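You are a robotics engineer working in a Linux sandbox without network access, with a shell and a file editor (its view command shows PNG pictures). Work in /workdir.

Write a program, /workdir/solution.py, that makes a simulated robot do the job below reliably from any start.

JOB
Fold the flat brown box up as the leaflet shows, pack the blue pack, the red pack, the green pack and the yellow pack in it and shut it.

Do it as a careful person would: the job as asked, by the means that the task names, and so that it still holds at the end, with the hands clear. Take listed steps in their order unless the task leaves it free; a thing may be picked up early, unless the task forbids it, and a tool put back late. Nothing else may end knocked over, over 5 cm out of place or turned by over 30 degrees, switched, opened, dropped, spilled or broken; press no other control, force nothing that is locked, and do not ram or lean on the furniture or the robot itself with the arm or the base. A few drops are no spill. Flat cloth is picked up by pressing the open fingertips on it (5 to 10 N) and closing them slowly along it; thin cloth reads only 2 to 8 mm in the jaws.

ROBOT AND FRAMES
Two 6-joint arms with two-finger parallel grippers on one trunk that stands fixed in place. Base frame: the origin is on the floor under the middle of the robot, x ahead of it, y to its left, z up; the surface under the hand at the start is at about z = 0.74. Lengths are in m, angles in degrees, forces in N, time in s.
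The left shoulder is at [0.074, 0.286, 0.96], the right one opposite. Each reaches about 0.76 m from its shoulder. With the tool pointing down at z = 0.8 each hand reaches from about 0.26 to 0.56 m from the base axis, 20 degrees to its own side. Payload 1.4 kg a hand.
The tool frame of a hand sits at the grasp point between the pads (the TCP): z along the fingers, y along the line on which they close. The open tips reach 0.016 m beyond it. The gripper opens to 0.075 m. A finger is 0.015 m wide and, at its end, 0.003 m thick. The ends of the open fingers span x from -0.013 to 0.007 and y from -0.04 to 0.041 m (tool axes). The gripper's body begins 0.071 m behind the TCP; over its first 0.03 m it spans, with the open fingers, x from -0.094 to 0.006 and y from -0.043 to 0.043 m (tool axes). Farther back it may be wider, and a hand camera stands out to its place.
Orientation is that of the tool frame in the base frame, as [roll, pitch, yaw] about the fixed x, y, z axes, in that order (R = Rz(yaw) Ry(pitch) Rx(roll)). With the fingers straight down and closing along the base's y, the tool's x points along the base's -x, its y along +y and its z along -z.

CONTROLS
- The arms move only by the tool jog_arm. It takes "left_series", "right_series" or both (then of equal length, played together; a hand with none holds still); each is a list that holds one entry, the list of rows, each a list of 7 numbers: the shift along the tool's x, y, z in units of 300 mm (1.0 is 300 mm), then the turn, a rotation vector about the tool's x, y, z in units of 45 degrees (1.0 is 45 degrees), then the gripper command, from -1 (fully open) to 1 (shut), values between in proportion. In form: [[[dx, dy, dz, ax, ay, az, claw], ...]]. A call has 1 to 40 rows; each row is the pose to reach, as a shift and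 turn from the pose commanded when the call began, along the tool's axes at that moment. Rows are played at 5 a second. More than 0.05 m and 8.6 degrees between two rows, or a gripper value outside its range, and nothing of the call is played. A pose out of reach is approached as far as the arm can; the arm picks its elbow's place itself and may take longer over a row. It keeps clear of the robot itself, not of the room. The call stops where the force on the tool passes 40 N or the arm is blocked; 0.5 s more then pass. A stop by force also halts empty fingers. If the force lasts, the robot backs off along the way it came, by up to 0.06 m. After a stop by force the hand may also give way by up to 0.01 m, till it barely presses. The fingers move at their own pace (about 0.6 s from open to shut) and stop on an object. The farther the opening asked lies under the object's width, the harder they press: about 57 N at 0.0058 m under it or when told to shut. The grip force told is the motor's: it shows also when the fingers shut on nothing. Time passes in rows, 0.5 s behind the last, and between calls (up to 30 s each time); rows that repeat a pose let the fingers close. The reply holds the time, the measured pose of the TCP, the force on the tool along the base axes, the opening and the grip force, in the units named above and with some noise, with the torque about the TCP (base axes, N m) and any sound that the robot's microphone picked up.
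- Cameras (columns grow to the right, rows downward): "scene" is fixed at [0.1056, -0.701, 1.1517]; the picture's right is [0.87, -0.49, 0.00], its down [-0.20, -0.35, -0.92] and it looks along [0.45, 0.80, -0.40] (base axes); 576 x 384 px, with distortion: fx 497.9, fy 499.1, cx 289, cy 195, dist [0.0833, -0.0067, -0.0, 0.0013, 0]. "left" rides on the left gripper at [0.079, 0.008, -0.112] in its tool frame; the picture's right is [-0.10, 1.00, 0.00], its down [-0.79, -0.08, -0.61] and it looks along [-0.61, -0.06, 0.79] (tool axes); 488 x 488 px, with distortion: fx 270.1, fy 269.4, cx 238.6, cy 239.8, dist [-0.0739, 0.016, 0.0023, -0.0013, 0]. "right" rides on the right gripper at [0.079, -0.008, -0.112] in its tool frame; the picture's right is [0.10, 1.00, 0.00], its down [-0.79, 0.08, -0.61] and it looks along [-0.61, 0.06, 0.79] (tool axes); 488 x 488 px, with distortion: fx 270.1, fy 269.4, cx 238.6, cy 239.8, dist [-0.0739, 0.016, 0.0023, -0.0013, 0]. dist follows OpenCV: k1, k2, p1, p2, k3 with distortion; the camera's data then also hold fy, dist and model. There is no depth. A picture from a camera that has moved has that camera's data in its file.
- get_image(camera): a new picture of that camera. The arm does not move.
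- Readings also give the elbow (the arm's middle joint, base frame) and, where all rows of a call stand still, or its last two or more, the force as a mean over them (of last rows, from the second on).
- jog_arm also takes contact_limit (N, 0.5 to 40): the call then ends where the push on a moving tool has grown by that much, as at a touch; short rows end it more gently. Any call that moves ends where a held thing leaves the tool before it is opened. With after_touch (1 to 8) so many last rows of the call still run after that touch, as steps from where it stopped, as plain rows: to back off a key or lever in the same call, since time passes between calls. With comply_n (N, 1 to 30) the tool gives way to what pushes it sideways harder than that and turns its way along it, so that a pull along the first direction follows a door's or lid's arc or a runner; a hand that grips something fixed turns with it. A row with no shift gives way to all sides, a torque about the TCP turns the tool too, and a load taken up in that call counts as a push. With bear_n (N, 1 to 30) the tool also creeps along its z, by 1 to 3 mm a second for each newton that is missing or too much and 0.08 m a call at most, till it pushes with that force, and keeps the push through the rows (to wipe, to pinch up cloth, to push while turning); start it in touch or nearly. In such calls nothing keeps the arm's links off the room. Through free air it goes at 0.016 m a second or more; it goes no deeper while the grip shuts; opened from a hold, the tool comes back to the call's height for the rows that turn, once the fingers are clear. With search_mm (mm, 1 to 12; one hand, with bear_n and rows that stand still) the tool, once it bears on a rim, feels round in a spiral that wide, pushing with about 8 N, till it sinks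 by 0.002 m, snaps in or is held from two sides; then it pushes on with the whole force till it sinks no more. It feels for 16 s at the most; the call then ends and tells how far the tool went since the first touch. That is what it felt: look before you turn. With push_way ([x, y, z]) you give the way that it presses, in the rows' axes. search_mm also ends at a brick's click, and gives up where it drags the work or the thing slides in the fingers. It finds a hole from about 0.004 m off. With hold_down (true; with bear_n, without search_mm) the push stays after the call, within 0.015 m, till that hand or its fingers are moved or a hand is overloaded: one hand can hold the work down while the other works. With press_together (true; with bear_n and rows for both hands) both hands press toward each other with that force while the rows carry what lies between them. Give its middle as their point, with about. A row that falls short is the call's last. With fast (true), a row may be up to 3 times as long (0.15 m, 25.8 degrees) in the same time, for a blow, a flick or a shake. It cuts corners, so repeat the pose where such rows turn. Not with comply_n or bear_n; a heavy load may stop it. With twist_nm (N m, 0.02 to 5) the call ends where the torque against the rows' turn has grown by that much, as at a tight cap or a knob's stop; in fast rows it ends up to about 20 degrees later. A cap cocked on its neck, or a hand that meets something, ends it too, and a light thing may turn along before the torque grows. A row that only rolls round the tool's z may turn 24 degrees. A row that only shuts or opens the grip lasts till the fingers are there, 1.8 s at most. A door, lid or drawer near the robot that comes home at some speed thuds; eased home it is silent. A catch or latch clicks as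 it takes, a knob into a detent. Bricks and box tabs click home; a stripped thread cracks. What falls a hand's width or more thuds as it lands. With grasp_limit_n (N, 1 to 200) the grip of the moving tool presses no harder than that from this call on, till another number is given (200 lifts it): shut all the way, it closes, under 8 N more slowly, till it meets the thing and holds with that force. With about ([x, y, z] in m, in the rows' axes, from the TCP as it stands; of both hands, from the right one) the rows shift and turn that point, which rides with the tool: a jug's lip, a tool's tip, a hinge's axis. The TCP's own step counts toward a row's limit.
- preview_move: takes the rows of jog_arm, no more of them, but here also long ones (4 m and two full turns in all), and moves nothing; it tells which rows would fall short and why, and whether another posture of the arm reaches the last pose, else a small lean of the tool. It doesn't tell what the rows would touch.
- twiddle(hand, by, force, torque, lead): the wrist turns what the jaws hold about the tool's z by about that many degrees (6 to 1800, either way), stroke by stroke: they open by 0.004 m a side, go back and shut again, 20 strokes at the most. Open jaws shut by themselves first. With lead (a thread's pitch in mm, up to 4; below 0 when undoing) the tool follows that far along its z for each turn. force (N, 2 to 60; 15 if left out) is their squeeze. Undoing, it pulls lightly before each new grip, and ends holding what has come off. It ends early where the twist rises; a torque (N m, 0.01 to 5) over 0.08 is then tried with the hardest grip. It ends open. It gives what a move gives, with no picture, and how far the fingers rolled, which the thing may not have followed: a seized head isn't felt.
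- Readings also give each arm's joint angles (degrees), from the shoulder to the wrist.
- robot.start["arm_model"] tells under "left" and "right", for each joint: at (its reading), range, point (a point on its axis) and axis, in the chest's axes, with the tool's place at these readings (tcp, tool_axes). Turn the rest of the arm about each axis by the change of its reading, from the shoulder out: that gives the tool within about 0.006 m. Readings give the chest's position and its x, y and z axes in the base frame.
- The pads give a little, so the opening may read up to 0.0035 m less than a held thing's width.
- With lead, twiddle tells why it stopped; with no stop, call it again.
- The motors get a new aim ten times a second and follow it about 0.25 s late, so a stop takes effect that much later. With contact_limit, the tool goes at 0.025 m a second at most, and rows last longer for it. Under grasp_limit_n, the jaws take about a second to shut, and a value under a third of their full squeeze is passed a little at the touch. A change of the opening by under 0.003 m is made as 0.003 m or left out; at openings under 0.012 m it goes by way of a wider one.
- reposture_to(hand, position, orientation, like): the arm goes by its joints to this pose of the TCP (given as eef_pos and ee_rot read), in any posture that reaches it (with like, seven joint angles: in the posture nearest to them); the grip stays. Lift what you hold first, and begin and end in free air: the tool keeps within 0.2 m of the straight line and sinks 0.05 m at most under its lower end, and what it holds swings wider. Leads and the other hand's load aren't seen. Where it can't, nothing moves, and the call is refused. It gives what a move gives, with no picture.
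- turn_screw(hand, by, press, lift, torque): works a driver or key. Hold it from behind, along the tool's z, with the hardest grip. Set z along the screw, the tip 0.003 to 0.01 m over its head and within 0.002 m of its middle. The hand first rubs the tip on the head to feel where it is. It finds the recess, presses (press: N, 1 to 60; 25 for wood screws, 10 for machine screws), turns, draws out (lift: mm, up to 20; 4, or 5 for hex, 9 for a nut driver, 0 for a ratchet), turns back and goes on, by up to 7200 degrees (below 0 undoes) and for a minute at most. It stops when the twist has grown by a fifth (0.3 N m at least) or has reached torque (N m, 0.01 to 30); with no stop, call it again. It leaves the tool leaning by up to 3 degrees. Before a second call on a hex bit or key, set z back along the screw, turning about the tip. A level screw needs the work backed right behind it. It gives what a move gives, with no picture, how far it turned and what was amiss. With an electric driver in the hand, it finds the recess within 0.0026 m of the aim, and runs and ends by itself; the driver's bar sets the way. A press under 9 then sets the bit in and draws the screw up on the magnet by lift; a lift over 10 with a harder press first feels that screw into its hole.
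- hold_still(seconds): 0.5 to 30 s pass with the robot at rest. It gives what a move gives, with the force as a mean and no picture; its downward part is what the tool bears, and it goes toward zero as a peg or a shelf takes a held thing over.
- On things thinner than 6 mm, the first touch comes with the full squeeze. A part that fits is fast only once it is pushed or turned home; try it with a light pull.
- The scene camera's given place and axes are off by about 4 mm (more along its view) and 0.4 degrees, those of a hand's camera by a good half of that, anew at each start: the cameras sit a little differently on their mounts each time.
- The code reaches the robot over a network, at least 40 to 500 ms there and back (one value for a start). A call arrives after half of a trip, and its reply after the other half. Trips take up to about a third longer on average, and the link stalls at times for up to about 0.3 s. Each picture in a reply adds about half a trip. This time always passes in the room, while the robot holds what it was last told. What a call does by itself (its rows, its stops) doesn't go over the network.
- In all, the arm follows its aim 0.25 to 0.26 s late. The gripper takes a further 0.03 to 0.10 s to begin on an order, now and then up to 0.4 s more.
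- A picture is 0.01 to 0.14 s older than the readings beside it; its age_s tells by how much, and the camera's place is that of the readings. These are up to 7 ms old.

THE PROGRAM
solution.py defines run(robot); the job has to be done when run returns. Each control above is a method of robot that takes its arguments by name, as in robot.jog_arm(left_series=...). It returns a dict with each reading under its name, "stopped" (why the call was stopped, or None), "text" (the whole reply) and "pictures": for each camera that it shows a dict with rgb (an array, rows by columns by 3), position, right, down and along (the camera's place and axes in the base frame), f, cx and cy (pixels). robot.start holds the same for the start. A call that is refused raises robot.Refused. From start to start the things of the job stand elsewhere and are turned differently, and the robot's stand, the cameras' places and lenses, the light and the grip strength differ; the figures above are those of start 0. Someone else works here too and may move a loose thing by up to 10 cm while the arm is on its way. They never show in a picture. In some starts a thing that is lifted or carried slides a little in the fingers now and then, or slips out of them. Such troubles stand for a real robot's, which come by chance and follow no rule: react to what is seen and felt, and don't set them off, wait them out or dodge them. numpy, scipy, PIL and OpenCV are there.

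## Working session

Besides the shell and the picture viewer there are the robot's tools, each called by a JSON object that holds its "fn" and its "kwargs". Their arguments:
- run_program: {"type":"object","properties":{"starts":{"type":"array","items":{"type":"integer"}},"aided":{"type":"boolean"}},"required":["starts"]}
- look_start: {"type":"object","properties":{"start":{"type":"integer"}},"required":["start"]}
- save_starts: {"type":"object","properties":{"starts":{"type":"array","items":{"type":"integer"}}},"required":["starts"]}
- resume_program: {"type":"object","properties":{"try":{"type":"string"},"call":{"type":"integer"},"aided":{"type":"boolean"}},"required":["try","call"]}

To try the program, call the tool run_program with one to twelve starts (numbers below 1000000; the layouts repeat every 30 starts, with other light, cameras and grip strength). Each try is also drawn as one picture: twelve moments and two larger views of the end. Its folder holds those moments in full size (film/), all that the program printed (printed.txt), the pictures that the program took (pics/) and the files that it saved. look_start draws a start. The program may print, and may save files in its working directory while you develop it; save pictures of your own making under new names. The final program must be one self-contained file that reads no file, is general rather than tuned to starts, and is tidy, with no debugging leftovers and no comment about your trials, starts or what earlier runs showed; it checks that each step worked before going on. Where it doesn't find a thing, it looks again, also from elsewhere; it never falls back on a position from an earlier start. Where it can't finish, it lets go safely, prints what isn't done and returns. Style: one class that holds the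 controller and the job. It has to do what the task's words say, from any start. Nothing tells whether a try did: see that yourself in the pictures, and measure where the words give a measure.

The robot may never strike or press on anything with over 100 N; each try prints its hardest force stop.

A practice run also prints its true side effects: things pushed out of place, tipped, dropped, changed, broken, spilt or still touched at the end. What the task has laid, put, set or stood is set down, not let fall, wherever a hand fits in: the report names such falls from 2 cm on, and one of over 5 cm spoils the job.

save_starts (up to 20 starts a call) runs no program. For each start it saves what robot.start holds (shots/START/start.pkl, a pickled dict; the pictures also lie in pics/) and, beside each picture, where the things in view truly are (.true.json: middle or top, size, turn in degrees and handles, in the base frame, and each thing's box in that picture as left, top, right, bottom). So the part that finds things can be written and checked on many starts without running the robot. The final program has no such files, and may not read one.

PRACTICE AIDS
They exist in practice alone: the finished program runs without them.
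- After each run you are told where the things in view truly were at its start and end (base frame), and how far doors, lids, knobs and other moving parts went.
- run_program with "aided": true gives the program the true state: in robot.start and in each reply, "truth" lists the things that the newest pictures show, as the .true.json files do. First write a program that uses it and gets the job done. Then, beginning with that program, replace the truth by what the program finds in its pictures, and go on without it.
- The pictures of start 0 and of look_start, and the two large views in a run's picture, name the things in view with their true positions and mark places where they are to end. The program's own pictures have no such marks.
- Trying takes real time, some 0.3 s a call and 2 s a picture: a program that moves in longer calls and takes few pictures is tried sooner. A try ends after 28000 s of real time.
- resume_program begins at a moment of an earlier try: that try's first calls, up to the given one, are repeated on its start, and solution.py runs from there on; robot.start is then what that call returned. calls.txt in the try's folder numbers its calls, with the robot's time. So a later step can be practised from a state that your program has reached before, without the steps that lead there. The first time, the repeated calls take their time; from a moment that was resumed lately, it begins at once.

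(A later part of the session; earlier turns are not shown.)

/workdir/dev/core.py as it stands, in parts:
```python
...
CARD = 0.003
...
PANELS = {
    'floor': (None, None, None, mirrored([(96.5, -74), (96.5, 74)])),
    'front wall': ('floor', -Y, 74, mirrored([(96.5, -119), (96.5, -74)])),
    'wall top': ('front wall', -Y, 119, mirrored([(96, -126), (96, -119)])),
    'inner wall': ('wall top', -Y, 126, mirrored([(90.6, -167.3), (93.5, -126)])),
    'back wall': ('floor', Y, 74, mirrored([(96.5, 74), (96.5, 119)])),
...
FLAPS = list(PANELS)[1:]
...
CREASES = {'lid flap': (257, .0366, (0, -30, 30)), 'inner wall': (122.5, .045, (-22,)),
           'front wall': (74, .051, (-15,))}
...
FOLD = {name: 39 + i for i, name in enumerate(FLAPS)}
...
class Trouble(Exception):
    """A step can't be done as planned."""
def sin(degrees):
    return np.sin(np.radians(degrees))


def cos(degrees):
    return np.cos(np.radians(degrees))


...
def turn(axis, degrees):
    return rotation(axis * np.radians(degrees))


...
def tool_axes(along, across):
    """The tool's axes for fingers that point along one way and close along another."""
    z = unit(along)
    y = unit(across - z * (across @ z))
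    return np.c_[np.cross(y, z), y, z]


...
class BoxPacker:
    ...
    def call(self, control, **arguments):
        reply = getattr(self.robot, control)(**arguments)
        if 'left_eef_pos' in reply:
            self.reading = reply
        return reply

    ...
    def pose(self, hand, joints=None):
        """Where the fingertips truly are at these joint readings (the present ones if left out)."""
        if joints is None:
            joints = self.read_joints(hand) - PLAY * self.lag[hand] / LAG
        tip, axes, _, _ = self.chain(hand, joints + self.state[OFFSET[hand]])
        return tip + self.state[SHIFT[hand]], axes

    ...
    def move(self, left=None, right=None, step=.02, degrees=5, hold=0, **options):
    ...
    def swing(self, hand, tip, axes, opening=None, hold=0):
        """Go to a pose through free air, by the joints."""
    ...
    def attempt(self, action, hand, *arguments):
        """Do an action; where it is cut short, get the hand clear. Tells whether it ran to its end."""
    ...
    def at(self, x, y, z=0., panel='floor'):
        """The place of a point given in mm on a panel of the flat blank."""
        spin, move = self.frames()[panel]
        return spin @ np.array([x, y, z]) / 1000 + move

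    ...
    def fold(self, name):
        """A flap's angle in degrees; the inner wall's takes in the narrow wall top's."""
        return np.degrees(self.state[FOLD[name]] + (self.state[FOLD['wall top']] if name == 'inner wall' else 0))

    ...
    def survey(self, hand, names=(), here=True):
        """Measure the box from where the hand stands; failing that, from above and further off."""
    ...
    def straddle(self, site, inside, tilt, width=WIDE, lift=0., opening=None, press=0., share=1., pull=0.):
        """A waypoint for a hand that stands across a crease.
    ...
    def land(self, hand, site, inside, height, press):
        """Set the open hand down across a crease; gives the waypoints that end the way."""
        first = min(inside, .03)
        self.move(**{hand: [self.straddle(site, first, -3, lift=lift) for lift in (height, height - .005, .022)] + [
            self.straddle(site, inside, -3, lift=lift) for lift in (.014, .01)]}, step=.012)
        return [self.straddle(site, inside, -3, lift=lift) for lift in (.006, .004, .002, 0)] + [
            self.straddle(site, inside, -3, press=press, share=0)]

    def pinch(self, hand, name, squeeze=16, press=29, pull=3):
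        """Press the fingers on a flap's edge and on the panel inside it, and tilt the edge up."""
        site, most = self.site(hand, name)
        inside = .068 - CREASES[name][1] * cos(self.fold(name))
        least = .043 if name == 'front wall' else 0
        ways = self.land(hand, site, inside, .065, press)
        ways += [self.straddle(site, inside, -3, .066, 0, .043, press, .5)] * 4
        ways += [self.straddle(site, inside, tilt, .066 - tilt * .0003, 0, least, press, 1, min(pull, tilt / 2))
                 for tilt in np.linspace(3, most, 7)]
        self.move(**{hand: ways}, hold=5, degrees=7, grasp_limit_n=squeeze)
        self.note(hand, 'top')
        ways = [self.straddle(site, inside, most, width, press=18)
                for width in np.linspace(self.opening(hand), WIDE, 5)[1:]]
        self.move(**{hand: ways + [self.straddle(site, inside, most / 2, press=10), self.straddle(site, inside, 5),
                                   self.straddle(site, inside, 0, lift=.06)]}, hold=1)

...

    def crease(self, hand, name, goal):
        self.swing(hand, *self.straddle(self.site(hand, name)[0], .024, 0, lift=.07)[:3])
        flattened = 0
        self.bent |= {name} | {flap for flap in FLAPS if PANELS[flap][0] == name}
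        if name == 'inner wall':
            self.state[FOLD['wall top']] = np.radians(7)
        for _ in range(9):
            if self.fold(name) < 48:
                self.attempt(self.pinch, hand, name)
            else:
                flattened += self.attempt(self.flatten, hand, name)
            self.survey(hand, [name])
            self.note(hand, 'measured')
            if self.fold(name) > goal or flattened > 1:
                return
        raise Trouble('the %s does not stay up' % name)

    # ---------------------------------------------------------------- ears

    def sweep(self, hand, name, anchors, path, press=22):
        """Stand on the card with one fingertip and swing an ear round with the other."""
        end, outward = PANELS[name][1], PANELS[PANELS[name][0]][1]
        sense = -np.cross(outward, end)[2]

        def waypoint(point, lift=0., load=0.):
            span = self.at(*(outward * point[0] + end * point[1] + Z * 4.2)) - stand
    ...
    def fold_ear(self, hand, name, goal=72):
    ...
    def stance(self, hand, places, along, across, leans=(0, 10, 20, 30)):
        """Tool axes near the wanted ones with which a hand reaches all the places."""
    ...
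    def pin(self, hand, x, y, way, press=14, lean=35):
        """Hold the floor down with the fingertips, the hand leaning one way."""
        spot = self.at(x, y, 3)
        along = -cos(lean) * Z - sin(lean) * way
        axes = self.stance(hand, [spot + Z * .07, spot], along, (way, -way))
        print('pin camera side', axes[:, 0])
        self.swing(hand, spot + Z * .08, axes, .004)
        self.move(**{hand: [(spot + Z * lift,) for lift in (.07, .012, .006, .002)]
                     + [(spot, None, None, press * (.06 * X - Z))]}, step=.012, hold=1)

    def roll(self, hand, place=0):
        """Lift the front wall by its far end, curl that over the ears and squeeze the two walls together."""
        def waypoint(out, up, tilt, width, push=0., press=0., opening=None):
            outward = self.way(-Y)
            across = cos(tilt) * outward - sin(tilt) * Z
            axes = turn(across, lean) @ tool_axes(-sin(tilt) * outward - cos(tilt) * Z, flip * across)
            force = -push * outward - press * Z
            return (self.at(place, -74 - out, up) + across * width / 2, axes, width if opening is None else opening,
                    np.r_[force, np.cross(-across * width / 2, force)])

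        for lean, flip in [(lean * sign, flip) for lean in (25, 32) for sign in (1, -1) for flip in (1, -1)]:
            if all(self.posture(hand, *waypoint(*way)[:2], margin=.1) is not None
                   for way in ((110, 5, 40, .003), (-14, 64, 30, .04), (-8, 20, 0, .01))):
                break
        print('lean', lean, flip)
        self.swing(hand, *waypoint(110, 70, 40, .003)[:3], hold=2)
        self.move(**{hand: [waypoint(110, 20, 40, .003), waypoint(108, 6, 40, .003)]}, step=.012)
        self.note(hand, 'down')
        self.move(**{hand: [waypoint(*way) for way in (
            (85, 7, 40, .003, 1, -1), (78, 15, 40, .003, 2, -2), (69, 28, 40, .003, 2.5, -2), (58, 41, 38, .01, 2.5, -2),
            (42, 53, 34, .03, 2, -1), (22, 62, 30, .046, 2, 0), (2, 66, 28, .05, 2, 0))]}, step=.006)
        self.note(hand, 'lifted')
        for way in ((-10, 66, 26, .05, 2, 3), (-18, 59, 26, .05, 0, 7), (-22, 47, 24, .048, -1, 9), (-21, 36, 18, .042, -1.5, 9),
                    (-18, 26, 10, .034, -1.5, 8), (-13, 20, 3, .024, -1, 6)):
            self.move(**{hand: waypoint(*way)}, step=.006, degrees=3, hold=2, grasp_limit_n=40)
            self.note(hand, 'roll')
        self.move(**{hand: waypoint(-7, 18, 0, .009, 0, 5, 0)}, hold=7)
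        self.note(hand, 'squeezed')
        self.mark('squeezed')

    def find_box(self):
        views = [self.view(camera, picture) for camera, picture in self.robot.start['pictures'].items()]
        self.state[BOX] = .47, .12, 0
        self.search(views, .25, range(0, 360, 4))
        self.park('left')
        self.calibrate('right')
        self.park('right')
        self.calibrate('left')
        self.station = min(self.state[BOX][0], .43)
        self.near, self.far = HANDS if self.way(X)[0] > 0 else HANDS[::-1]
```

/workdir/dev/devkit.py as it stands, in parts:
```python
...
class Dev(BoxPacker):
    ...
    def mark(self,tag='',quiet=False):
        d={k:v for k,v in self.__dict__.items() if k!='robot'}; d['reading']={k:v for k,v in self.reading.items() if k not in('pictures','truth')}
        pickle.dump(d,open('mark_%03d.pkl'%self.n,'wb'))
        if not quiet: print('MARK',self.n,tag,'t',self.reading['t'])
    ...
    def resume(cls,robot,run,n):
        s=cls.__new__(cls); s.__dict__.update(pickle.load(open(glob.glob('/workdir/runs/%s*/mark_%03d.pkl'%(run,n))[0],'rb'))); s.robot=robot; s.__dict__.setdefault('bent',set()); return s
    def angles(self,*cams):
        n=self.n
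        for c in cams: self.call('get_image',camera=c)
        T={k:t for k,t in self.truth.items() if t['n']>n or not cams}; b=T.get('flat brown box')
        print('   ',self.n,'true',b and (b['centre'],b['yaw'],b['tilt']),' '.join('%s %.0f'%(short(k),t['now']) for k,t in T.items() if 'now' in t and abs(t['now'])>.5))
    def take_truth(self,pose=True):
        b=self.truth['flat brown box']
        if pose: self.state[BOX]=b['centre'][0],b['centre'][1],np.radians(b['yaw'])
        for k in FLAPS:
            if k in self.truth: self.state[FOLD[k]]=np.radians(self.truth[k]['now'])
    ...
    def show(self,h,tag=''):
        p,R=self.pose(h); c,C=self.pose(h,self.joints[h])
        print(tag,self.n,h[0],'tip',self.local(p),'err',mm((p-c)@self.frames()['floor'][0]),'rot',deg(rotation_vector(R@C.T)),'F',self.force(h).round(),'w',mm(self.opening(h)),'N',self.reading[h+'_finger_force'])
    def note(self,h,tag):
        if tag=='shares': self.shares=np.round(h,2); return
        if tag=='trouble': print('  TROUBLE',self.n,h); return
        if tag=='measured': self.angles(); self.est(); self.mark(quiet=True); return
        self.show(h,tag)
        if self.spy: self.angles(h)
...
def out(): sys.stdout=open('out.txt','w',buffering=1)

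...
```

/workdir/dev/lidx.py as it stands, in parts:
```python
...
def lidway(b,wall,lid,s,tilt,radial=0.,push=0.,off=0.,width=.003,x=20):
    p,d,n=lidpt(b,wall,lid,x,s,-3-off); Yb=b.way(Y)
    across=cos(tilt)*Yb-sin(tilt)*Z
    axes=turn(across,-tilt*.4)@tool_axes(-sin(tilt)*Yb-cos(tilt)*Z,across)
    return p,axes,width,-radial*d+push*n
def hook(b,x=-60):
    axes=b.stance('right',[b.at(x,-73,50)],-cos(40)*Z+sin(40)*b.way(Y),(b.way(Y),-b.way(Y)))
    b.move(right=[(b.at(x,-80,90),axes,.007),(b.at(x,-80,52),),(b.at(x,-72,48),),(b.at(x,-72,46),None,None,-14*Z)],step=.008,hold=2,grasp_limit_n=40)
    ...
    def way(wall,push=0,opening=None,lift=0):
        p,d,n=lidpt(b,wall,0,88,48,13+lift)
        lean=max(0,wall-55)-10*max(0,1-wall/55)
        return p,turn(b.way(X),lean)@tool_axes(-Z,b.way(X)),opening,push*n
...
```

```bash
cd /workdir && cat > solution.py <<'EOF'
import sys; sys.path.insert(0,'/workdir/dev')
from lidx import *
def run(robot):
    out(); b=Dev.resume(robot,'055_start14',352)
    W=lambda *a,**k: lidway(b,*a,**k)
    b.move(right=[(None,None,None,np.zeros(3)),(b.at(-45,-15,75),)])
    hook(b); b.note('right','hooked'); b.take_truth(); b.mark('hooked')
    b.swing('left',*W(50,0,210,35,off=20)[:3])
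    b.move(left=[W(29,0,175,48,off=15),W(29,0,110,48,off=8)]); b.note('left','under')
    for a in ((40,3,90,48,0,1),(55,5,60,48,0,2),(72,5,40,40,0,3),(90,10,35,25,0,4),(90,30,35,20,-1.5,5),(90,50,35,20,-2,5),(90,65,35,20,-3,6),(90,75,35,20,-3,6),(90,83,35,20,-3,6),(90,90,35,20,-4,9),(90,90,35,20,-5,14)):
        b.move(left=W(*a),step=.008,hold=1); b.show('left',str(a)); b.angles('scene','right'); b.mark(quiet=True)
    b.move(left=(None,),hold=10)
    b.move(left=[(None,None,None,np.zeros(3)),W(90,90,35,20,off=10)],step=.004); b.angles('scene','right')
    b.move(left=W(90,90,35,20,off=70),step=.01,hold=5); b.angles('scene','right')
    b.mark('shut')
EOF
```

```text
(no output)
```

{"fn": "resume_program", "kwargs": {"try": "055_start14", "call": 352, "aided": true}}

```text
start 14: the program ran to its end; ended at 698 s after 46 calls; force stops 0; side effects: kit box front is still touched; kit box roll is still touched; kit box lid is still touched; picture: runs/056_start14/film.png
truly, at the start (base frame, m): flat brown box middle [0.405, 0.094, 0.741], turned -2.0 degrees; blue pack middle [0.277, -0.298, 0.755], turned -61.0 degrees; flat brown box inside top [0.405, 0.095, 0.743], turned -2.0 degrees; red pack middle [0.456, -0.223, 0.754], turned 81.0 degrees; green pack middle [0.317, -0.181, 0.75], turned 179.0 degrees; yellow pack middle [0.385, -0.183, 0.749], turned 22.0 degrees; flat brown box left side middle [0.285, 0.097, 0.741], turned to 0.0 degrees (shut 90.0, open 0.0); flat brown box left front ear middle [0.282, -0.002, 0.741], turned to -0.0 degrees (shut 90.0, open 0.0); flat brown box left back ear middle [0.289, 0.194, 0.741], turned to 0.0 degrees (shut 90.0, open 0.0); flat brown box front wall middle [0.402, -0.003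, 0.741], turned to -0.0 degrees (shut 90.0, open 0.0); flat brown box wall top middle [0.401, -0.029, 0.741], turned to -0.0 degrees (shut 90.0, open 0.0); flat brown box inner wall middle [0.4, -0.054, 0.741], turned to 0.0 degrees (shut 90.0, open 0.0); flat brown box back wall middle [0.408, 0.19, 0.741], turned to -0.0 degrees (shut 90.0, open 0.0); flat brown box left lid wing middle [0.302, 0.288, 0.741], turned to 0.0 degrees (shut 90.0, open 0.0); flat brown box right side middle [0.524, 0.09, 0.741], turned to 0.0 degrees (shut 90.0, open 0.0); flat brown box right front ear middle [0.52, -0.009, 0.741], turned to -0.0 degrees (shut 90.0, open 0.0)
truly, at the end (base frame, m): flat brown box middle [0.411, 0.194, 0.741], turned 1.0 degrees; blue pack middle [0.277, -0.298, 0.755], turned -61.0 degrees; flat brown box inside top [0.411, 0.196, 0.743], turned 1.0 degrees; red pack middle [0.456, -0.223, 0.754], turned 81.0 degrees; green pack middle [0.317, -0.181, 0.75], turned 179.0 degrees; yellow pack middle [0.385, -0.183, 0.749], turned 22.0 degrees; flat brown box lid middle [0.411, 0.245, 0.839], turned to 59.4 degrees (shut 90.0, open 0.0); flat brown box lid flap middle [0.411, 0.192, 0.88], turned to 100.8 degrees (shut 90.0, open 0.0); flat brown box wall top middle [0.412, 0.124, 0.787], turned to 85.9 degrees (shut 90.0, open 0.0); flat brown box front wall middle [0.412, 0.121, 0.764], turned to 90.5 degrees (shut 90.0, open 0.0); flat brown box inner wall middle [0.412, 0.128, 0.765], turned to 93.1 degrees (shut 90.0, open 0.0); flat brown box right lid wing middle [0.503, 0.23, 0.831], turned to 91.4 degrees (shut 90.0, open 0.0); flat brown box left side middle [0.315, 0.194, 0.764], turned to 89.5 degrees (shut 90.0, open 0.0); flat brown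 box left lid wing middle [0.322, 0.229, 0.831], turned to 100.3 degrees (shut 90.0, open 0.0); flat brown box back wall middle [0.41, 0.277, 0.762], turned to 67.2 degrees (shut 90.0, open 0.0); flat brown box right back ear middle [0.482, 0.267, 0.764], turned to 88.1 degrees (shut 90.0, open 0.0)
truly, parts that move: flat brown box left side turns from 90 (shut) to 0 (open) degrees: 0 at the start, 0 to 89.5 on the way, 89.5 at the end; flat brown box left front ear turns from 90 (shut) to 0 (open) degrees: -0 at the start, -0 to -0 on the way, -0 at the end; flat brown box left back ear turns from 90 (shut) to 0 (open) degrees: 0 at the start, 0 to 155.9 on the way, 88.1 at the end; flat brown box front wall turns from 90 (shut) to 0 (open) degrees: -0 at the start, -0 to 90.6 on the way, 90.5 at the end; flat brown box wall top turns from 90 (shut) to 0 (open) degrees: -0 at the start, -0 to 86.1 on the way, 85.9 at the end; flat brown box inner wall turns from 90 (shut) to 0 (open) degrees: 0 at the start, 0 to 93.1 on the way, 93.1 at the end; flat brown box back wall turns from 90 (shut) to 0 (open) degrees: -0 at the start, -0 to 90.6 on the way, 67.2 at the end; flat brown box left lid wing turns from 90 (shut) to 0 (open) degrees: 0 at the start, 0 to 100.3 on the way, 100.3 at the end
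```

```bash
cd /workdir && ./o
```

```text
#### /workdir/runs/056_start14
hooked 354 r tip [-60.  -79.2  38.9] err [ 0.  -7.2 -7.1] rot [-2.   0.1 -0.5] F [-1. -4. 15.] w 7.6 N 4.0
    355 true ([0.411, 0.194, 0.741], 1.0, 0) LF 101 LBE 90 RLW 91 IW 93 WT 86 FW 90 LS 89 RFE 90 RBE 88
MARK 355 hooked t 667.5
under 357 l tip [ 14.2 215.7  62.9] err [0. 0. 0.] rot [0. 0. 0.] F [ 1.  1. -0.] w 3.0 N 0.0
    358 true ([0.411, 0.194, 0.741], 1.0, 0) LF 101 LLW 100 LBE 90 BW 31 RLW 91 IW 93 WT 86 FW 90 LS 89
(40, 3, 90, 48, 0, 1) 359 l tip [ 17.6 176.5  88.3] err [-2.4  0.1 -1.3] rot [-0.7  0.7 -0.2] F [ 1.  2. -0.] w 3.0 N 0.0
    361 true ([0.411, 0.194, 0.741], 1.0, 0) LF 101 LLW 100 LID 2 BW 46 RLW 91 IW 93 WT 86 FW 90 LS 89 RBE 88
(55, 5, 60, 48, 0, 2) 362 l tip [ 16.1 128.7  91.7] err [-3.9 -3.7  2.9] rot [-1.4  0.6 -0. ] F [ 1.  2. -1.] w 2.9 N 0.1
    364 true ([0.411, 0.195, 0.742], 1.0, 0) LF 101 LLW 100 LID 4 BW 60 RLW 91 IW 93 WT 86 FW 90 LS 89 RBE 88
(72, 5, 40, 40, 0, 3) 365 l tip [16.8 91.8 89.7] err [-3.2 -8.1  7.1] rot [-2.9  0.1 -0.1] F [2. 3. 1.] w 2.9 N 0.1
    367 true ([0.411, 0.195, 0.741], 1.0, 0) LF 101 LLW 100 LID 5 BW 79 RLW 91 IW 93 WT 86 FW 90 LS 89 RBE 89
(90, 10, 35, 25, 0, 4) 368 l tip [16.3 63.4 85.3] err [-3.7 -7.4  3.8] rot [-2.1  0.6 -0.2] F [-1.  4.  2.] w 2.9 N 0.0
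    370 true ([0.411, 0.194, 0.741], 1.0, 0) LF 101 LLW 100 LID 18 BW 91 RLW 91 IW 93 WT 86 FW 90 LS 89 RBE 90
(90, 30, 35, 20, -1.5, 5) 371 l tip [16.4 51.6 81. ] err [-3.6 -7.5  2.7] rot [-2.   0.3 -0.5] F [-3.  4.  1.] w 2.7 N 0.1
    373 true ([0.411, 0.194, 0.742], 1.0, 0) LF 101 LLW 100 LID 34 BW 91 RLW 91 IW 93 WT 86 FW 91 LS 89 RBE 90
(90, 50, 35, 20, -2, 5) 374 l tip [16.3 41.9 71.8] err [-3.7 -7.2  0.5] rot [-1.8  0.4 -0.2] F [-0.  4.  2.] w 2.9 N 0.1
    376 true ([0.411, 0.194, 0.741], 1.0, 0) LF 101 LLW 100 LID 52 BW 91 RLW 91 IW 93 WT 86 FW 90 LS 89 RBE 90
(90, 65, 35, 20, -3, 6) 377 l tip [16.  35.6 62. ] err [-4.  -7.9 -2.1] rot [-1.7  0.5 -0.5] F [1. 3. 3.] w 2.9 N 0.0
    379 true ([0.411, 0.194, 0.741], 1.0, 0) LF 101 LLW 100 LID 67 LBE 90 BW 91 RLW 91 IW 93 WT 86 FW 90 LS 89 RBE 90
(90, 75, 35, 20, -3, 6) 380 l tip [15.6 33.7 55.7] err [-4.4 -7.3 -2.8] rot [-1.5  0.2 -0.3] F [1. 3. 4.] w 3.0 N 0.1
    382 true ([0.411, 0.194, 0.741], 1.0, 0) LF 101 LLW 100 LID 77 LBE 90 BW 91 IW 93 WT 86 FW 90 LS 89
(90, 83, 35, 20, -3, 6) 383 l tip [15.6 32.8 48.7] err [-4.4 -6.8 -5.1] rot [-1.2  0.5 -0.2] F [2. 2. 4.] w 3.0 N 0.2
    385 true ([0.411, 0.194, 0.741], 1.0, 0) LF 101 LLW 100 LID 89 LBE 90 BW 91 IW 93 WT 86 FW 90 LS 89
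(90, 90, 35, 20, -4, 9) 386 l tip [15.7 33.1 45.5] err [-4.3 -5.9 -4. ] rot [-1.   0.6 -0.2] F [-1.  2. 10.] w 2.9 N 0.1
    388 true ([0.411, 0.194, 0.741], 1.0, 0) LF 101 LLW 100 LID 92 LBE 90 BW 91 IW 93 WT 86 FW 90 LS 89 RS 89
(90, 90, 35, 20, -5, 14) 389 l tip [15.2 33.4 44.7] err [-4.8 -5.6 -4.8] rot [-0.8  0.7 -0.2] F [ 0.  4. 14.] w 2.9 N 0.0
    391 true ([0.411, 0.194, 0.741], 1.0, 0) LF 101 LLW 100 LID 92 LBE 90 BW 91 IW 93 WT 86 FW 90 LS 90 RS 90
    395 true ([0.411, 0.194, 0.741], 1.0, 0) LF 101 LLW 100 LID 77 LBE 90 BW 87 RLW 91 IW 93 WT 86 FW 90 LS 90 RS 90
    398 true ([0.411, 0.194, 0.741], 1.0, 0) LF 101 LLW 100 LID 59 LBE 88 BW 67 RLW 91 IW 93 WT 86 FW 90 LS 90 RS 90 RBE 88
MARK 398 shut t 697.4
```

```bash
cd /workdir && cat > solution.py <<'EOF'
import sys; sys.path.insert(0,'/workdir/dev')
from lidx import *
def run(robot):
    out(); b=Dev.resume(robot,'056_start14',391)
    W=lambda *a,**k: lidway(b,*a,**k)
    def release(tag):
        b.move(left=[W(90,75,35,20,0,3),W(90,50,35,20),W(70,40,35,30,off=5),W(45,40,35,40,off=12)],step=.008,hold=5); print(tag); b.angles('scene','right')
    def shut():
        b.move(left=[W(*a) for a in ((65,45,35,30,0,3),(90,50,35,20,-2,5),(90,65,35,20,-3,6),(90,83,35,20,-3,6),(90,90,35,20,-4,10))],step=.008,hold=1); b.angles('scene','right')
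    release('first')
    for i in range(3):
        shut(); release('cycle')
    shut(); b.call('hold_still',seconds=30); release('30 s')
    shut()
    for i in range(4): b.call('hold_still',seconds=30)
    release('120 s')
    b.call('hold_still',seconds=30); b.angles('scene','right')
EOF
```

```text
(no output)
```

{"fn": "resume_program", "kwargs": {"try": "056_start14", "call": 391, "aided": true}}

```text
start 14: the program ran to its end; ended at 924 s after 41 calls; force stops 0; side effects: kit box front is still touched; kit box roll is still touched; picture: runs/057_start14/film.png
truly, at the start (base frame, m): flat brown box middle [0.405, 0.094, 0.741], turned -2.0 degrees; blue pack middle [0.277, -0.298, 0.755], turned -61.0 degrees; flat brown box inside top [0.405, 0.095, 0.743], turned -2.0 degrees; red pack middle [0.456, -0.223, 0.754], turned 81.0 degrees; green pack middle [0.317, -0.181, 0.75], turned 179.0 degrees; yellow pack middle [0.385, -0.183, 0.749], turned 22.0 degrees; flat brown box left side middle [0.285, 0.097, 0.741], turned to 0.0 degrees (shut 90.0, open 0.0); flat brown box left front ear middle [0.282, -0.002, 0.741], turned to -0.0 degrees (shut 90.0, open 0.0); flat brown box left back ear middle [0.289, 0.194, 0.741], turned to 0.0 degrees (shut 90.0, open 0.0); flat brown box front wall middle [0.402, -0.003, 0.741], turned to -0.0 degrees (shut 90.0, open 0.0); flat brown box wall top middle [0.401, -0.029, 0.741], turned to -0.0 degrees (shut 90.0, open 0.0); flat brown box inner wall middle [0.4, -0.054, 0.741], turned to 0.0 degrees (shut 90.0, open 0.0); flat brown box back wall middle [0.408, 0.19, 0.741], turned to -0.0 degrees (shut 90.0, open 0.0); flat brown box left lid wing middle [0.302, 0.288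, 0.741], turned to 0.0 degrees (shut 90.0, open 0.0); flat brown box right side middle [0.524, 0.09, 0.741], turned to 0.0 degrees (shut 90.0, open 0.0); flat brown box right front ear middle [0.52, -0.009, 0.741], turned to -0.0 degrees (shut 90.0, open 0.0)
truly, at the end (base frame, m): flat brown box middle [0.412, 0.196, 0.741], turned 0.0 degrees; blue pack middle [0.277, -0.298, 0.755], turned -61.0 degrees; flat brown box inside top [0.412, 0.198, 0.743], turned 0.0 degrees; red pack middle [0.456, -0.223, 0.754], turned 81.0 degrees; green pack middle [0.317, -0.181, 0.75], turned 179.0 degrees; yellow pack middle [0.385, -0.183, 0.749], turned 22.0 degrees; flat brown box lid middle [0.412, 0.273, 0.842], turned to 58.7 degrees (shut 90.0, open 0.0); flat brown box wall top middle [0.412, 0.126, 0.787], turned to 85.8 degrees (shut 90.0, open 0.0); flat brown box front wall middle [0.412, 0.123, 0.764], turned to 90.5 degrees (shut 90.0, open 0.0); flat brown box inner wall middle [0.412, 0.13, 0.765], turned to 93.2 degrees (shut 90.0, open 0.0); flat brown box back wall middle [0.412, 0.284, 0.76], turned to 52.7 degrees (shut 90.0, open 0.0); flat brown box left side middle [0.316, 0.196, 0.764], turned to 89.7 degrees (shut 90.0, open 0.0); flat brown box right back ear middle [0.483, 0.268, 0.764], turned to 88.1 degrees (shut 90.0, open 0.0); flat brown box right lid wing middle [0.504, 0.256, 0.838], turned to 91.4 degrees (shut 90.0, open 0.0); flat brown box left back ear middle [0.341, 0.268, 0.764], turned to 88.2 degrees (shut 90.0, open 0.0); flat brown box lid flap middle [0.412, 0.232, 0.896], turned to 100.9 degrees (shut 90.0, open 0.0)
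truly, parts that move: flat brown box left side turns from 90 (shut) to 0 (open) degrees: 0 at the start, 0 to 89.7 on the way, 89.7 at the end; flat brown box left front ear turns from 90 (shut) to 0 (open) degrees: -0 at the start, -0 to 90.8 on the way, 89.9 at the end; flat brown box left back ear turns from 90 (shut) to 0 (open) degrees: 0 at the start, 0 to 90.2 on the way, 88.2 at the end; flat brown box front wall turns from 90 (shut) to 0 (open) degrees: -0 at the start, -0 to 90.6 on the way, 90.5 at the end; flat brown box wall top turns from 90 (shut) to 0 (open) degrees: -0 at the start, -0 to 86 on the way, 85.8 at the end; flat brown box inner wall turns from 90 (shut) to 0 (open) degrees: 0 at the start, 0 to 93.2 on the way, 93.2 at the end; flat brown box back wall turns from 90 (shut) to 0 (open) degrees: -0 at the start, -0 to 90.6 on the way, 52.7 at the end; flat brown box left lid wing turns from 90 (shut) to 0 (open) degrees: 0 at the start, 0 to 100.3 on the way, 100.3 at the end
```

```bash
cd /workdir && ./o; cat > solution.py <<'EOF'
import sys; sys.path.insert(0,'/workdir/dev')
from lidx import *
def run(robot):
    out(); b=Dev.resume(robot,'050_start14',318)
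    def P(a,side,r=29,off=0):
        # side +1: finger on the inner face (opening), -1: on the outer face (closing)
        d=cos(a)*b.way(Y)+sin(a)*Z; n=-sin(a)*b.way(Y)+cos(a)*Z
        return b.at(0,257,1.5)+d*r/1000+side*n*(3.5+off)/1000
    ax=turn(b.way(Y),-10)@tool_axes(-Z,b.way(Y))
    b.swing('left',b.at(0,225,90),ax,.003)
    b.pin('right',-45,15,b.way(-Y),16,28)
    def top(): b.move(left=(b.pose('left')[0]*[1,1,0]+Z*.81,)); b.angles('scene','left')
    for goal in (85,70,45,0):
        print('open to',goal)
        b.move(left=[(b.at(0,228,70),),(P(105,1,off=12),)])
        b.move(left=[(P(a,1),None,None,(5*(sin(a)*Y-cos(a)*Z) if a<goal+20 else 0*Y)*(100-goal)/100) for a in np.linspace(105,goal,8)],step=.006,hold=15); b.angles('scene','left')
        b.move(left=[(P(a,1,off=4),None,None,0*Y) for a in np.linspace(goal,105,5)],step=.008); top()
    b.mark('opened')
    ax=turn(b.way(Y),-20)@tool_axes(-Z-.6*b.way(Y),b.way(Y))
    for goal in (70,90,110):
        print('close to',goal)
        b.move(left=[(b.at(0,300,70),ax),(b.at(0,300,6),),(b.at(0,285,6),)])
        b.move(left=[(P(a,-1,r=24),None,None,-5*(sin(a)*Y-cos(a)*Z)*a/100) for a in np.linspace(30,goal,8)],step=.006,hold=15); b.angles('scene','left')
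        b.move(left=[(P(a,-1,r=24,off=5),None,None,0*Y) for a in np.linspace(goal,30,5)]+[(b.at(0,305,20),)],step=.008); top()
EOF
```

```text
#### /workdir/runs/057_start14
first
    394 true ([0.411, 0.194, 0.741], 1.0, 0) LF 101 LID 52 LBE 88 BW 52 RLW 91 IW 93 WT 86 FW 90 LS 90 RBE 88
    397 true ([0.411, 0.195, 0.741], 1.0, 0) LF 101 LID 95 LBE 90 BW 88 RLW 91 IW 93 WT 86 FW 90 RS 90 RBE 90
cycle
    400 true ([0.411, 0.195, 0.741], 1.0, 0) LF 101 LID 55 LBE 88 BW 52 RLW 91 IW 93 WT 86 FW 90 LS 90 RBE 88
    403 true ([0.411, 0.195, 0.741], 1.0, 0) LF 101 LID 96 LBE 90 BW 88 RLW 91 IW 93 WT 86 FW 90 RS 90 RBE 90
cycle
    406 true ([0.411, 0.195, 0.741], 1.0, 0) LF 101 LID 57 LBE 88 BW 52 RLW 91 IW 93 WT 86 FW 90 LS 90 RBE 88
    409 true ([0.411, 0.195, 0.741], 0.0, 0) LF 101 LID 95 LBE 90 BW 88 RLW 91 IW 93 WT 86 FW 90 RS 90 RBE 90
cycle
    412 true ([0.411, 0.195, 0.741], 0.0, 0) LF 101 LID 57 LBE 88 BW 53 RLW 91 IW 93 WT 86 FW 90 LS 90 RBE 88
    415 true ([0.411, 0.195, 0.741], 0.0, 0) LF 101 LID 95 LBE 90 BW 88 RLW 91 IW 93 WT 86 FW 90 RS 90 RBE 90
30 s
    419 true ([0.412, 0.195, 0.741], 0.0, 0) LF 101 LID 58 LBE 88 BW 53 RLW 91 IW 93 WT 86 FW 90 LS 90 RBE 88
    422 true ([0.412, 0.195, 0.741], 0.0, 0) LF 101 LID 96 LBE 89 BW 88 RLW 91 IW 93 WT 86 FW 90 RS 90 RBE 89
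120 s
    429 true ([0.412, 0.196, 0.741], 0.0, 0) LF 101 LID 59 LBE 88 BW 53 RLW 91 IW 93 WT 86 FW 90 LS 90 RBE 88
    432 true ([0.412, 0.196, 0.741], 0.0, 0) LF 101 LID 59 LBE 88 BW 53 RLW 91 IW 93 WT 86 FW 90 LS 90 RBE 88
```

{"fn": "resume_program", "kwargs": {"try": "050_start14", "call": 318, "aided": true}}

```text
start 14: the program ran to its end; ended at 680 s after 59 calls; force stops 0; side effects: kit box is still touched; picture: runs/058_start14/film.png
truly, at the start (base frame, m): flat brown box middle [0.405, 0.094, 0.741], turned -2.0 degrees; blue pack middle [0.277, -0.298, 0.755], turned -61.0 degrees; flat brown box inside top [0.405, 0.095, 0.743], turned -2.0 degrees; red pack middle [0.456, -0.223, 0.754], turned 81.0 degrees; green pack middle [0.317, -0.181, 0.75], turned 179.0 degrees; yellow pack middle [0.385, -0.183, 0.749], turned 22.0 degrees; flat brown box left side middle [0.285, 0.097, 0.741], turned to 0.0 degrees (shut 90.0, open 0.0); flat brown box left front ear middle [0.282, -0.002, 0.741], turned to -0.0 degrees (shut 90.0, open 0.0); flat brown box left back ear middle [0.289, 0.194, 0.741], turned to 0.0 degrees (shut 90.0, open 0.0); flat brown box front wall middle [0.402, -0.003, 0.741], turned to -0.0 degrees (shut 90.0, open 0.0); flat brown box wall top middle [0.401, -0.029, 0.741], turned to -0.0 degrees (shut 90.0, open 0.0); flat brown box inner wall middle [0.4, -0.054, 0.741], turned to 0.0 degrees (shut 90.0, open 0.0); flat brown box back wall middle [0.408, 0.19, 0.741], turned to -0.0 degrees (shut 90.0, open 0.0); flat brown box left lid wing middle [0.302, 0.288, 0.741], turned to 0.0 degrees (shut 90.0, open 0.0); flat brown box right side middle [0.524, 0.09, 0.741], turned to 0.0 degrees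 (shut 90.0, open 0.0); flat brown box right front ear middle [0.52, -0.009, 0.741], turned to -0.0 degrees (shut 90.0, open 0.0)
truly, at the end (base frame, m): flat brown box middle [0.412, 0.194, 0.741], turned -1.0 degrees; blue pack middle [0.277, -0.298, 0.755], turned -61.0 degrees; flat brown box inside top [0.412, 0.195, 0.743], turned -1.0 degrees; red pack middle [0.456, -0.223, 0.754], turned 81.0 degrees; green pack middle [0.317, -0.181, 0.75], turned 179.0 degrees; yellow pack middle [0.385, -0.183, 0.749], turned 22.0 degrees; flat brown box left side middle [0.315, 0.196, 0.764], turned to 89.1 degrees (shut 90.0, open 0.0); flat brown box left front ear middle [0.342, 0.124, 0.764], turned to 89.6 degrees (shut 90.0, open 0.0); flat brown box left back ear middle [0.341, 0.273, 0.764], turned to 74.2 degrees (shut 90.0, open 0.0); flat brown box inner wall middle [0.41, 0.127, 0.765], turned to 93.1 degrees (shut 90.0, open 0.0); flat brown box lid flap middle [0.418, 0.463, 0.755], turned to 47.9 degrees (shut 90.0, open 0.0); flat brown box front wall middle [0.41, 0.119, 0.764], turned to 89.4 degrees (shut 90.0, open 0.0); flat brown box wall top middle [0.41, 0.123, 0.787], turned to 86.0 degrees (shut 90.0, open 0.0); flat brown box back wall middle [0.414, 0.29, 0.741], turned to 0.0 degrees (shut 90.0, open 0.0); flat brown box right front ear middle [0.479, 0.121, 0.764], turned to 89.6 degrees (shut 90.0, open 0.0); flat brown box right back ear middle [0.486, 0.268, 0.764], turned to 78.7 degrees (shut 90.0, open 0.0)
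truly, parts that move: flat brown box left side turns from 90 (shut) to 0 (open) degrees: 0 at the start, 0 to 89.1 on the way, 89.1 at the end; flat brown box left front ear turns from 90 (shut) to 0 (open) degrees: -0 at the start, -0 to 89.6 on the way, 89.6 at the end; flat brown box left back ear turns from 90 (shut) to 0 (open) degrees: 0 at the start, 0 to 74.2 on the way, 74.2 at the end; flat brown box front wall turns from 90 (shut) to 0 (open) degrees: -0 at the start, -0 to 89.4 on the way, 89.4 at the end; flat brown box wall top turns from 90 (shut) to 0 (open) degrees: -0 at the start, -0 to 86.1 on the way, 86 at the end; flat brown box inner wall turns from 90 (shut) to 0 (open) degrees: 0 at the start, 0 to 93.1 on the way, 93.1 at the end; flat brown box back wall turns from 90 (shut) to 0 (open) degrees: -0 at the start, -0 to 1.3 on the way, 0 at the end; flat brown box left lid wing turns from 90 (shut) to 0 (open) degrees: 0 at the start, 0 to 100.3 on the way, 100.3 at the end
```

```bash
cd /workdir && ./o | cut -c1-110
```

```text
#### /workdir/runs/058_start14
pin camera side [-0.9956  0.0123 -0.0926]
open to 85
    325 true ([0.412, 0.194, 0.741], -1.0, 0) LF 81 LLW 100 LBE 74 RLW 99 WT 86 FW 89 LS 89 RS 89 RBE 79
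    329 true ([0.412, 0.194, 0.741], -1.0, 0) LF 81 LLW 100 LBE 74 RLW 99 WT 86 FW 89 LS 89 RS 89 RBE 79
open to 70
    333 true ([0.412, 0.194, 0.741], -1.0, 0) LF 67 LLW 100 LBE 74 RLW 99 WT 86 FW 89 LS 89 RS 89 RBE 79
    337 true ([0.412, 0.194, 0.741], -1.0, 0) LF 81 LLW 100 LBE 74 RLW 99 WT 86 FW 89 LS 89 RS 89 RBE 79
open to 45
    341 true ([0.412, 0.194, 0.741], -1.0, 0) LF 43 LLW 100 LBE 74 RLW 99 WT 86 FW 89 LS 89 RS 89 RBE 79
    345 true ([0.412, 0.194, 0.741], -1.0, 0) LF 71 LLW 100 LBE 74 RLW 99 IW 93 WT 86 FW 89 LS 89 RS 89 RBE 79
open to 0
    349 true ([0.412, 0.194, 0.741], -1.0, 0) LLW 100 LBE 74 RLW 99 IW 93 WT 86 FW 89 LS 89 RS 89 RBE 79
    353 true ([0.412, 0.194, 0.741], -1.0, 0) LF 27 LLW 100 LBE 74 RLW 99 IW 93 WT 86 FW 89 LS 89 RS 89 RBE 79
MARK 353 opened t 643.4
close to 70
    357 true ([0.412, 0.194, 0.741], -1.0, 0) LF 86 LLW 100 LID 1 LBE 74 RLW 99 IW 93 WT 86 FW 89 LS 89 RBE 79
    361 true ([0.412, 0.194, 0.741], -1.0, 0) LF 47 LBE 74 IW 93 WT 86 FW 89 LS 89 RFE 90 RS 89 RBE 79
close to 90
    365 true ([0.412, 0.194, 0.741], -1.0, 0) LF 96 LLW 100 LID 3 LBE 74 BW 1 RLW 99 IW 93 WT 86 FW 89 LS 89
    369 true ([0.412, 0.194, 0.741], -1.0, 0) LF 47 LBE 74 IW 93 WT 86 FW 89 LS 89 RFE 90 RS 89 RBE 79
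close to 110
    373 true ([0.412, 0.194, 0.741], -1.0, 0) LF 117 LLW 100 LID 2 LBE 74 RLW 99 IW 93 WT 86 FW 89 LS 89
    377 true ([0.412, 0.194, 0.741], -1.0, 0) LF 48 LBE 74 IW 93 WT 86 FW 89 LS 89 RFE 90 RS 89 RBE 79
```

```bash
cd /workdir && python - <<'EOF'
s=open('dev/core.py').read()
s=s.replace('''    def pinch(self, hand, name, squeeze=16, press=29, pull=3):
        """Press the fingers on a flap's edge and on the panel inside it, and tilt the edge up."""
        site, most = self.site(hand, name)
        inside = .068 - CREASES[name][1] * cos(self.fold(name))
        least = .043 if name == 'front wall' else 0
        ways = self.land(hand, site, inside, .065, press)
        ways += [self.straddle(site, inside, -3, .066, 0, .043, press, .5)] * 4
''','''    def pinch(self, hand, name, furthest=180, squeeze=16, press=29, pull=3):
        """Press the fingers on a flap's edge and on the panel inside it, and tilt the edge up."""
        site, most = self.site(hand, name)
        inside = .068 - CREASES[name][1] * cos(self.fold(name))
        least = (inside + CARD) * sin(furthest) / sin(furthest - most)
        ways = self.land(hand, site, inside, .065, press)
        ways += [self.straddle(site, inside, -3, .066, 0, max(least, .043), press, .5)] * 4
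''')
old=s[s.index("    def crease(self"):s.index("    # ---------------------------------------------------------------- ears")]
new='''    def crease(self, hand, name, goal, furthest=180):
        """Fold a flap, no further than furthest, till it stays up at the goal angle when let go."""
        self.swing(hand, *self.straddle(self.site(hand, name)[0], .024, 0, lift=.07)[:3])
        flattened = 0
        self.bent |= {name} | {flap for flap in FLAPS if PANELS[flap][0] == name}
        if name == 'inner wall':
            self.state[FOLD['wall top']] = np.radians(7)
        for _ in range(9):
            if furthest < 180:
                self.attempt(self.pinch, hand, name, furthest + 8 * flattened)
                flattened += self.fold(name) > goal * .6
            elif self.fold(name) < 48:
                self.attempt(self.pinch, hand, name)
            else:
                flattened += self.attempt(self.flatten, hand, name)
            self.survey(hand, [name])
            self.note(hand, 'measured')
            if self.fold(name) > goal or flattened > 1:
                return
        raise Trouble('the %s does not stay up' % name)

'''
s=s.replace(old,new)
s=s.replace("        print('pin camera side', axes[:, 0])\n","").replace("        print('lean', lean, flip)\n","")
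new='''    # ---------------------------------------------------------------- the back wall and the lid

    def on_lid(self, wall, lid, x, out, depth):
        """A point out along the lid and depth inside it (mm), with the lid's length and inward ways."""
        along = cos(wall + lid) * self.way(Y) + sin(wall + lid) * Z
        inward = np.cross(self.way(X), along)
        hinge = self.at(x, 74 + 45 * cos(wall), 1.5 + 45 * sin(wall))
        return hinge + (along * out + inward * depth) / 1000, along, inward

    def lift_back(self, hand):
        """Take the lid by a wing close to its crease and swing the back wall upright with it."""
        def waypoint(wall, push=0., opening=None, lift=0):
            point, _, inward = self.on_lid(wall, 0, 86, 48, 15 + lift)
            return point, turn(self.way(X), np.interp(wall, (0, 55, 92), (-10, 0, 35))) @ tool_axes(
                -Z, self.way(X)), opening, push * inward

        self.swing(hand, *waypoint(0, 0, .05, 60)[:3])
        self.move(**{hand: waypoint(0)}, step=.012)
        self.move(**{hand: (None, None, 0)}, hold=9, grasp_limit_n=10)
        self.move(**{hand: [waypoint(wall, 3.5) for wall in (*range(10, 90, 10), 92)]}, step=.008, hold=15)
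        self.note(hand, 'upright')
        self.move(**{hand: [waypoint(80, 2), waypoint(65, 1), waypoint(52), (None, None, .04)]}, step=.01, hold=3)
        self.move(**{hand: (self.pose(hand)[0] + Z * .11,)})

    def brace(self, hand, x=-40):
        """Set one fingertip on the front wall and the other against it, so that the box stays put."""
        axes = self.stance(hand, [self.at(x, -73, 50)], sin(42) * self.way(Y) - cos(42) * Z, (self.way(Y), self.way(-Y)))
        self.swing(hand, self.at(x, -95, 100), axes, .007)
        self.move(**{hand: [(self.at(x, -82, 75),), (self.at(x, -80, 53),), (self.at(x, -72, 49),),
                            (self.at(x, -72, 47), None, None, -14 * Z)]}, step=.008, hold=2, grasp_limit_n=40)

    def close_lid(self):
        """Push the lid over from behind with one hand while the other tucks its flap in."""
        def push(wall, lid, out, tilt, force=0., drag=0., off=0):
            point, along, inward = self.on_lid(wall, lid, 25, out, -3 - off)
            across = cos(tilt) * self.way(Y) - sin(tilt) * Z
            axes = turn(across, -.4 * tilt) @ tool_axes(np.cross(across, self.way(X)), across)
            return point, axes, .003, force * inward + drag * along

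        def tuck(y, z, force=0.):
            return self.at(-40, y, z), None, .003, force * self.way(Y)

        wall, lid = self.fold('back wall'), self.fold('lid')
        self.brace('right')
        self.note('right', 'braced')
        self.swing('left', *push(wall, lid, 185, 35, off=25)[:3])
        self.move(left=[push(wall, lid, 150, 45, off=20), push(wall, lid, 80, 45, off=10)])
        self.move(left=[push(*way) for way in (
            (max(wall, 60), lid, 55, 45, 2), (max(wall, 75), lid + 3, 40, 38, 3), (90, lid + 8, 35, 25, 4),
            (90, max(lid + 10, 30), 35, 20, 4, 1), (90, max(lid + 10, 50), 42, 20, 4, 1), (90, 60, 58, 20, 3, 1),
            (90, 66, 70, 20, 2.5, .5))], step=.008, hold=1)
        self.note('left', 'over')
        self.move(right=[tuck(-76, 50), tuck(-100, 70), tuck(-100, 86)], step=.01)
        self.note('right', 'before')
        self.move(right=[tuck(-80, 84, 1), tuck(-66, 80, 4), tuck(-54, 75, 5)], step=.005, hold=1)
        self.note('right', 'folded')
        self.move(left=push(90, 76, 72, 20, 4), right=tuck(-59, 58, 5), step=.004, hold=1)
        self.note('right', 'entered')
        self.move(left=push(90, 81, 72, 20, 6), right=tuck(-64, 56, 3), step=.004, hold=1)
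        self.note('right', 'deeper')
        self.move(right=[tuck(-80, 62), tuck(-110, 100)], step=.01)
        self.move(left=[push(90, 88, 85, 20, 7), push(90, 92, 100, 20, 10)], step=.005, hold=3)
        self.note('left', 'pressed')
        self.move(left=[push(90, 90, 100, 20), push(90, 90, 100, 20, off=80)], step=.01)

    def find_box(self):'''
s=s.replace("    def find_box(self):",new)
open('dev/core.py','w').write(s)
EOF
cat > solution.py <<'EOF'
import sys; sys.path.insert(0,'/workdir/dev')
from devkit import *
def run(robot):
    out(); b=Dev.resume(robot,'050_start14',293)
    b.crease('left','lid flap',60,125); b.mark('flap')
    for e in ('left back ear','right back ear'): b.fold_ear('left',e,85)
    b.mark('ears')
    b.pin('right',-45,15,b.way(-Y),16,28)
    b.lift_back('left')
    b.move(right=[(None,None,None,np.zeros(3)),(b.at(-45,-15,75),),(b.at(-45,-70,110),)])
    b.angles('scene','left'); b.take_truth(); b.mark('raised')
    b.close_lid()
    b.angles('scene','left'); b.call('hold_still',seconds=20); b.angles('scene','left'); b.mark('shut')
EOF
```

```text
(no output)
```

{"fn": "resume_program", "kwargs": {"try": "050_start14", "call": 293, "aided": true}}

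```text
start 14: the program crashed; ended at 667 s after 47 calls; force stops 0; side effects: kit box is still touched; kit box right dust is still touched; picture: runs/059_start14/film.png
truly, at the start (base frame, m): flat brown box middle [0.405, 0.094, 0.741], turned -2.0 degrees; blue pack middle [0.277, -0.298, 0.755], turned -61.0 degrees; flat brown box inside top [0.405, 0.095, 0.743], turned -2.0 degrees; red pack middle [0.456, -0.223, 0.754], turned 81.0 degrees; green pack middle [0.317, -0.181, 0.75], turned 179.0 degrees; yellow pack middle [0.385, -0.183, 0.749], turned 22.0 degrees; flat brown box left side middle [0.285, 0.097, 0.741], turned to 0.0 degrees (shut 90.0, open 0.0); flat brown box left front ear middle [0.282, -0.002, 0.741], turned to -0.0 degrees (shut 90.0, open 0.0); flat brown box left back ear middle [0.289, 0.194, 0.741], turned to 0.0 degrees (shut 90.0, open 0.0); flat brown box front wall middle [0.402, -0.003, 0.741], turned to -0.0 degrees (shut 90.0, open 0.0); flat brown box wall top middle [0.401, -0.029, 0.741], turned to -0.0 degrees (shut 90.0, open 0.0); flat brown box inner wall middle [0.4, -0.054, 0.741], turned to 0.0 degrees (shut 90.0, open 0.0); flat brown box back wall middle [0.408, 0.19, 0.741], turned to -0.0 degrees (shut 90.0, open 0.0); flat brown box left lid wing middle [0.302, 0.288, 0.741], turned to 0.0 degrees (shut 90.0, open 0.0); flat brown box right side middle [0.524, 0.09, 0.741], turned to 0.0 degrees (shut 90.0, open 0.0); flat brown box right front ear middle [0.52, -0.009, 0.741], turned to -0.0 degrees (shut 90.0, open 0.0)
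truly, at the end (base frame, m): flat brown box middle [0.421, 0.182, 0.741], turned -4.0 degrees; blue pack middle [0.277, -0.298, 0.755], turned -61.0 degrees; flat brown box inside top [0.421, 0.183, 0.743], turned -4.0 degrees; red pack middle [0.456, -0.223, 0.754], turned 81.0 degrees; green pack middle [0.317, -0.181, 0.75], turned 179.0 degrees; yellow pack middle [0.385, -0.183, 0.749], turned 22.0 degrees; flat brown box right lid wing middle [0.523, 0.303, 0.845], turned to 89.3 degrees (shut 90.0, open 0.0); flat brown box left side middle [0.325, 0.189, 0.764], turned to 88.9 degrees (shut 90.0, open 0.0); flat brown box left back ear middle [0.355, 0.258, 0.764], turned to 89.2 degrees (shut 90.0, open 0.0); flat brown box left front ear middle [0.348, 0.116, 0.765], turned to 89.6 degrees (shut 90.0, open 0.0); flat brown box inner wall middle [0.416, 0.115, 0.765], turned to 93.1 degrees (shut 90.0, open 0.0); flat brown box right back ear middle [0.498, 0.247, 0.764], turned to 89.5 degrees (shut 90.0, open 0.0); flat brown box front wall middle [0.415, 0.108, 0.764], turned to 89.3 degrees (shut 90.0, open 0.0); flat brown box wall top middle [0.416, 0.111, 0.787], turned to 86.0 degrees (shut 90.0, open 0.0); flat brown box back wall middle [0.428, 0.27, 0.759], turned to 49.1 degrees (shut 90.0, open 0.0); flat brown box lid middle [0.432, 0.323, 0.833], turned to 7.8 degrees (shut 90.0, open 0.0)
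truly, parts that move: flat brown box left side turns from 90 (shut) to 0 (open) degrees: 0 at the start, 0 to 89.1 on the way, 88.9 at the end; flat brown box left front ear turns from 90 (shut) to 0 (open) degrees: -0 at the start, -0 to 90 on the way, 89.6 at the end; flat brown box left back ear turns from 90 (shut) to 0 (open) degrees: 0 at the start, 0 to 155.1 on the way, 89.2 at the end; flat brown box front wall turns from 90 (shut) to 0 (open) degrees: -0 at the start, -0 to 90.7 on the way, 89.3 at the end; flat brown box wall top turns from 90 (shut) to 0 (open) degrees: -0 at the start, -0 to 88 on the way, 86 at the end; flat brown box inner wall turns from 90 (shut) to 0 (open) degrees: 0 at the start, 0 to 122.3 on the way, 93.1 at the end; flat brown box back wall turns from 90 (shut) to 0 (open) degrees: -0 at the start, -0.6 to 52.6 on the way, 49.1 at the end; flat brown box left lid wing turns from 90 (shut) to 0 (open) degrees: 0 at the start, 0 to 172 on the way, 100.3 at the end
Traceback (most recent call last):
  File "solution.py", line 9, in run
    b.lift_back('left')
    ~~~~~~~~~~~^^^^^^^^
  File "/workdir/dev/core.py", line 921, in lift_back
    self.move(**{hand: [waypoint(wall, 3.5) for wall in (*range(10, 90, 10), 92)]}, step=.008, hold=15)
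    ~~~~~~~~~^^^^^^^^^^^^^^^^^^^^^^^^^^^^^^^^^^^^^^^^^^^^^^^^^^^^^^^^^^^^^^^^^^^^^^^^^^^^^^^^^^^^^^^^^^
  File "/workdir/dev/core.py", line 273, in move
    return self.play({hand: self.plan(hand, way, counts) for hand, way in ways.items()}, hold, **options)
           ~~~~~~~~~^^^^^^^^^^^^^^^^^^^^^^^^^^^^^^^^^^^^^^^^^^^^^^^^^^^^^^^^^^^^^^^^^^^^^^^^^^^^^^^^^^^^^
  File "/workdir/dev/core.py", line 295, in play
    raise Trouble('a move was cut short: %s' % (reply['stopped'] or 'out of reach'))
core.Trouble: a move was cut short: stopped in row 23 (right hand): the arm was blocked (forearm on the other arm); the commanded pose is now the measured one
```

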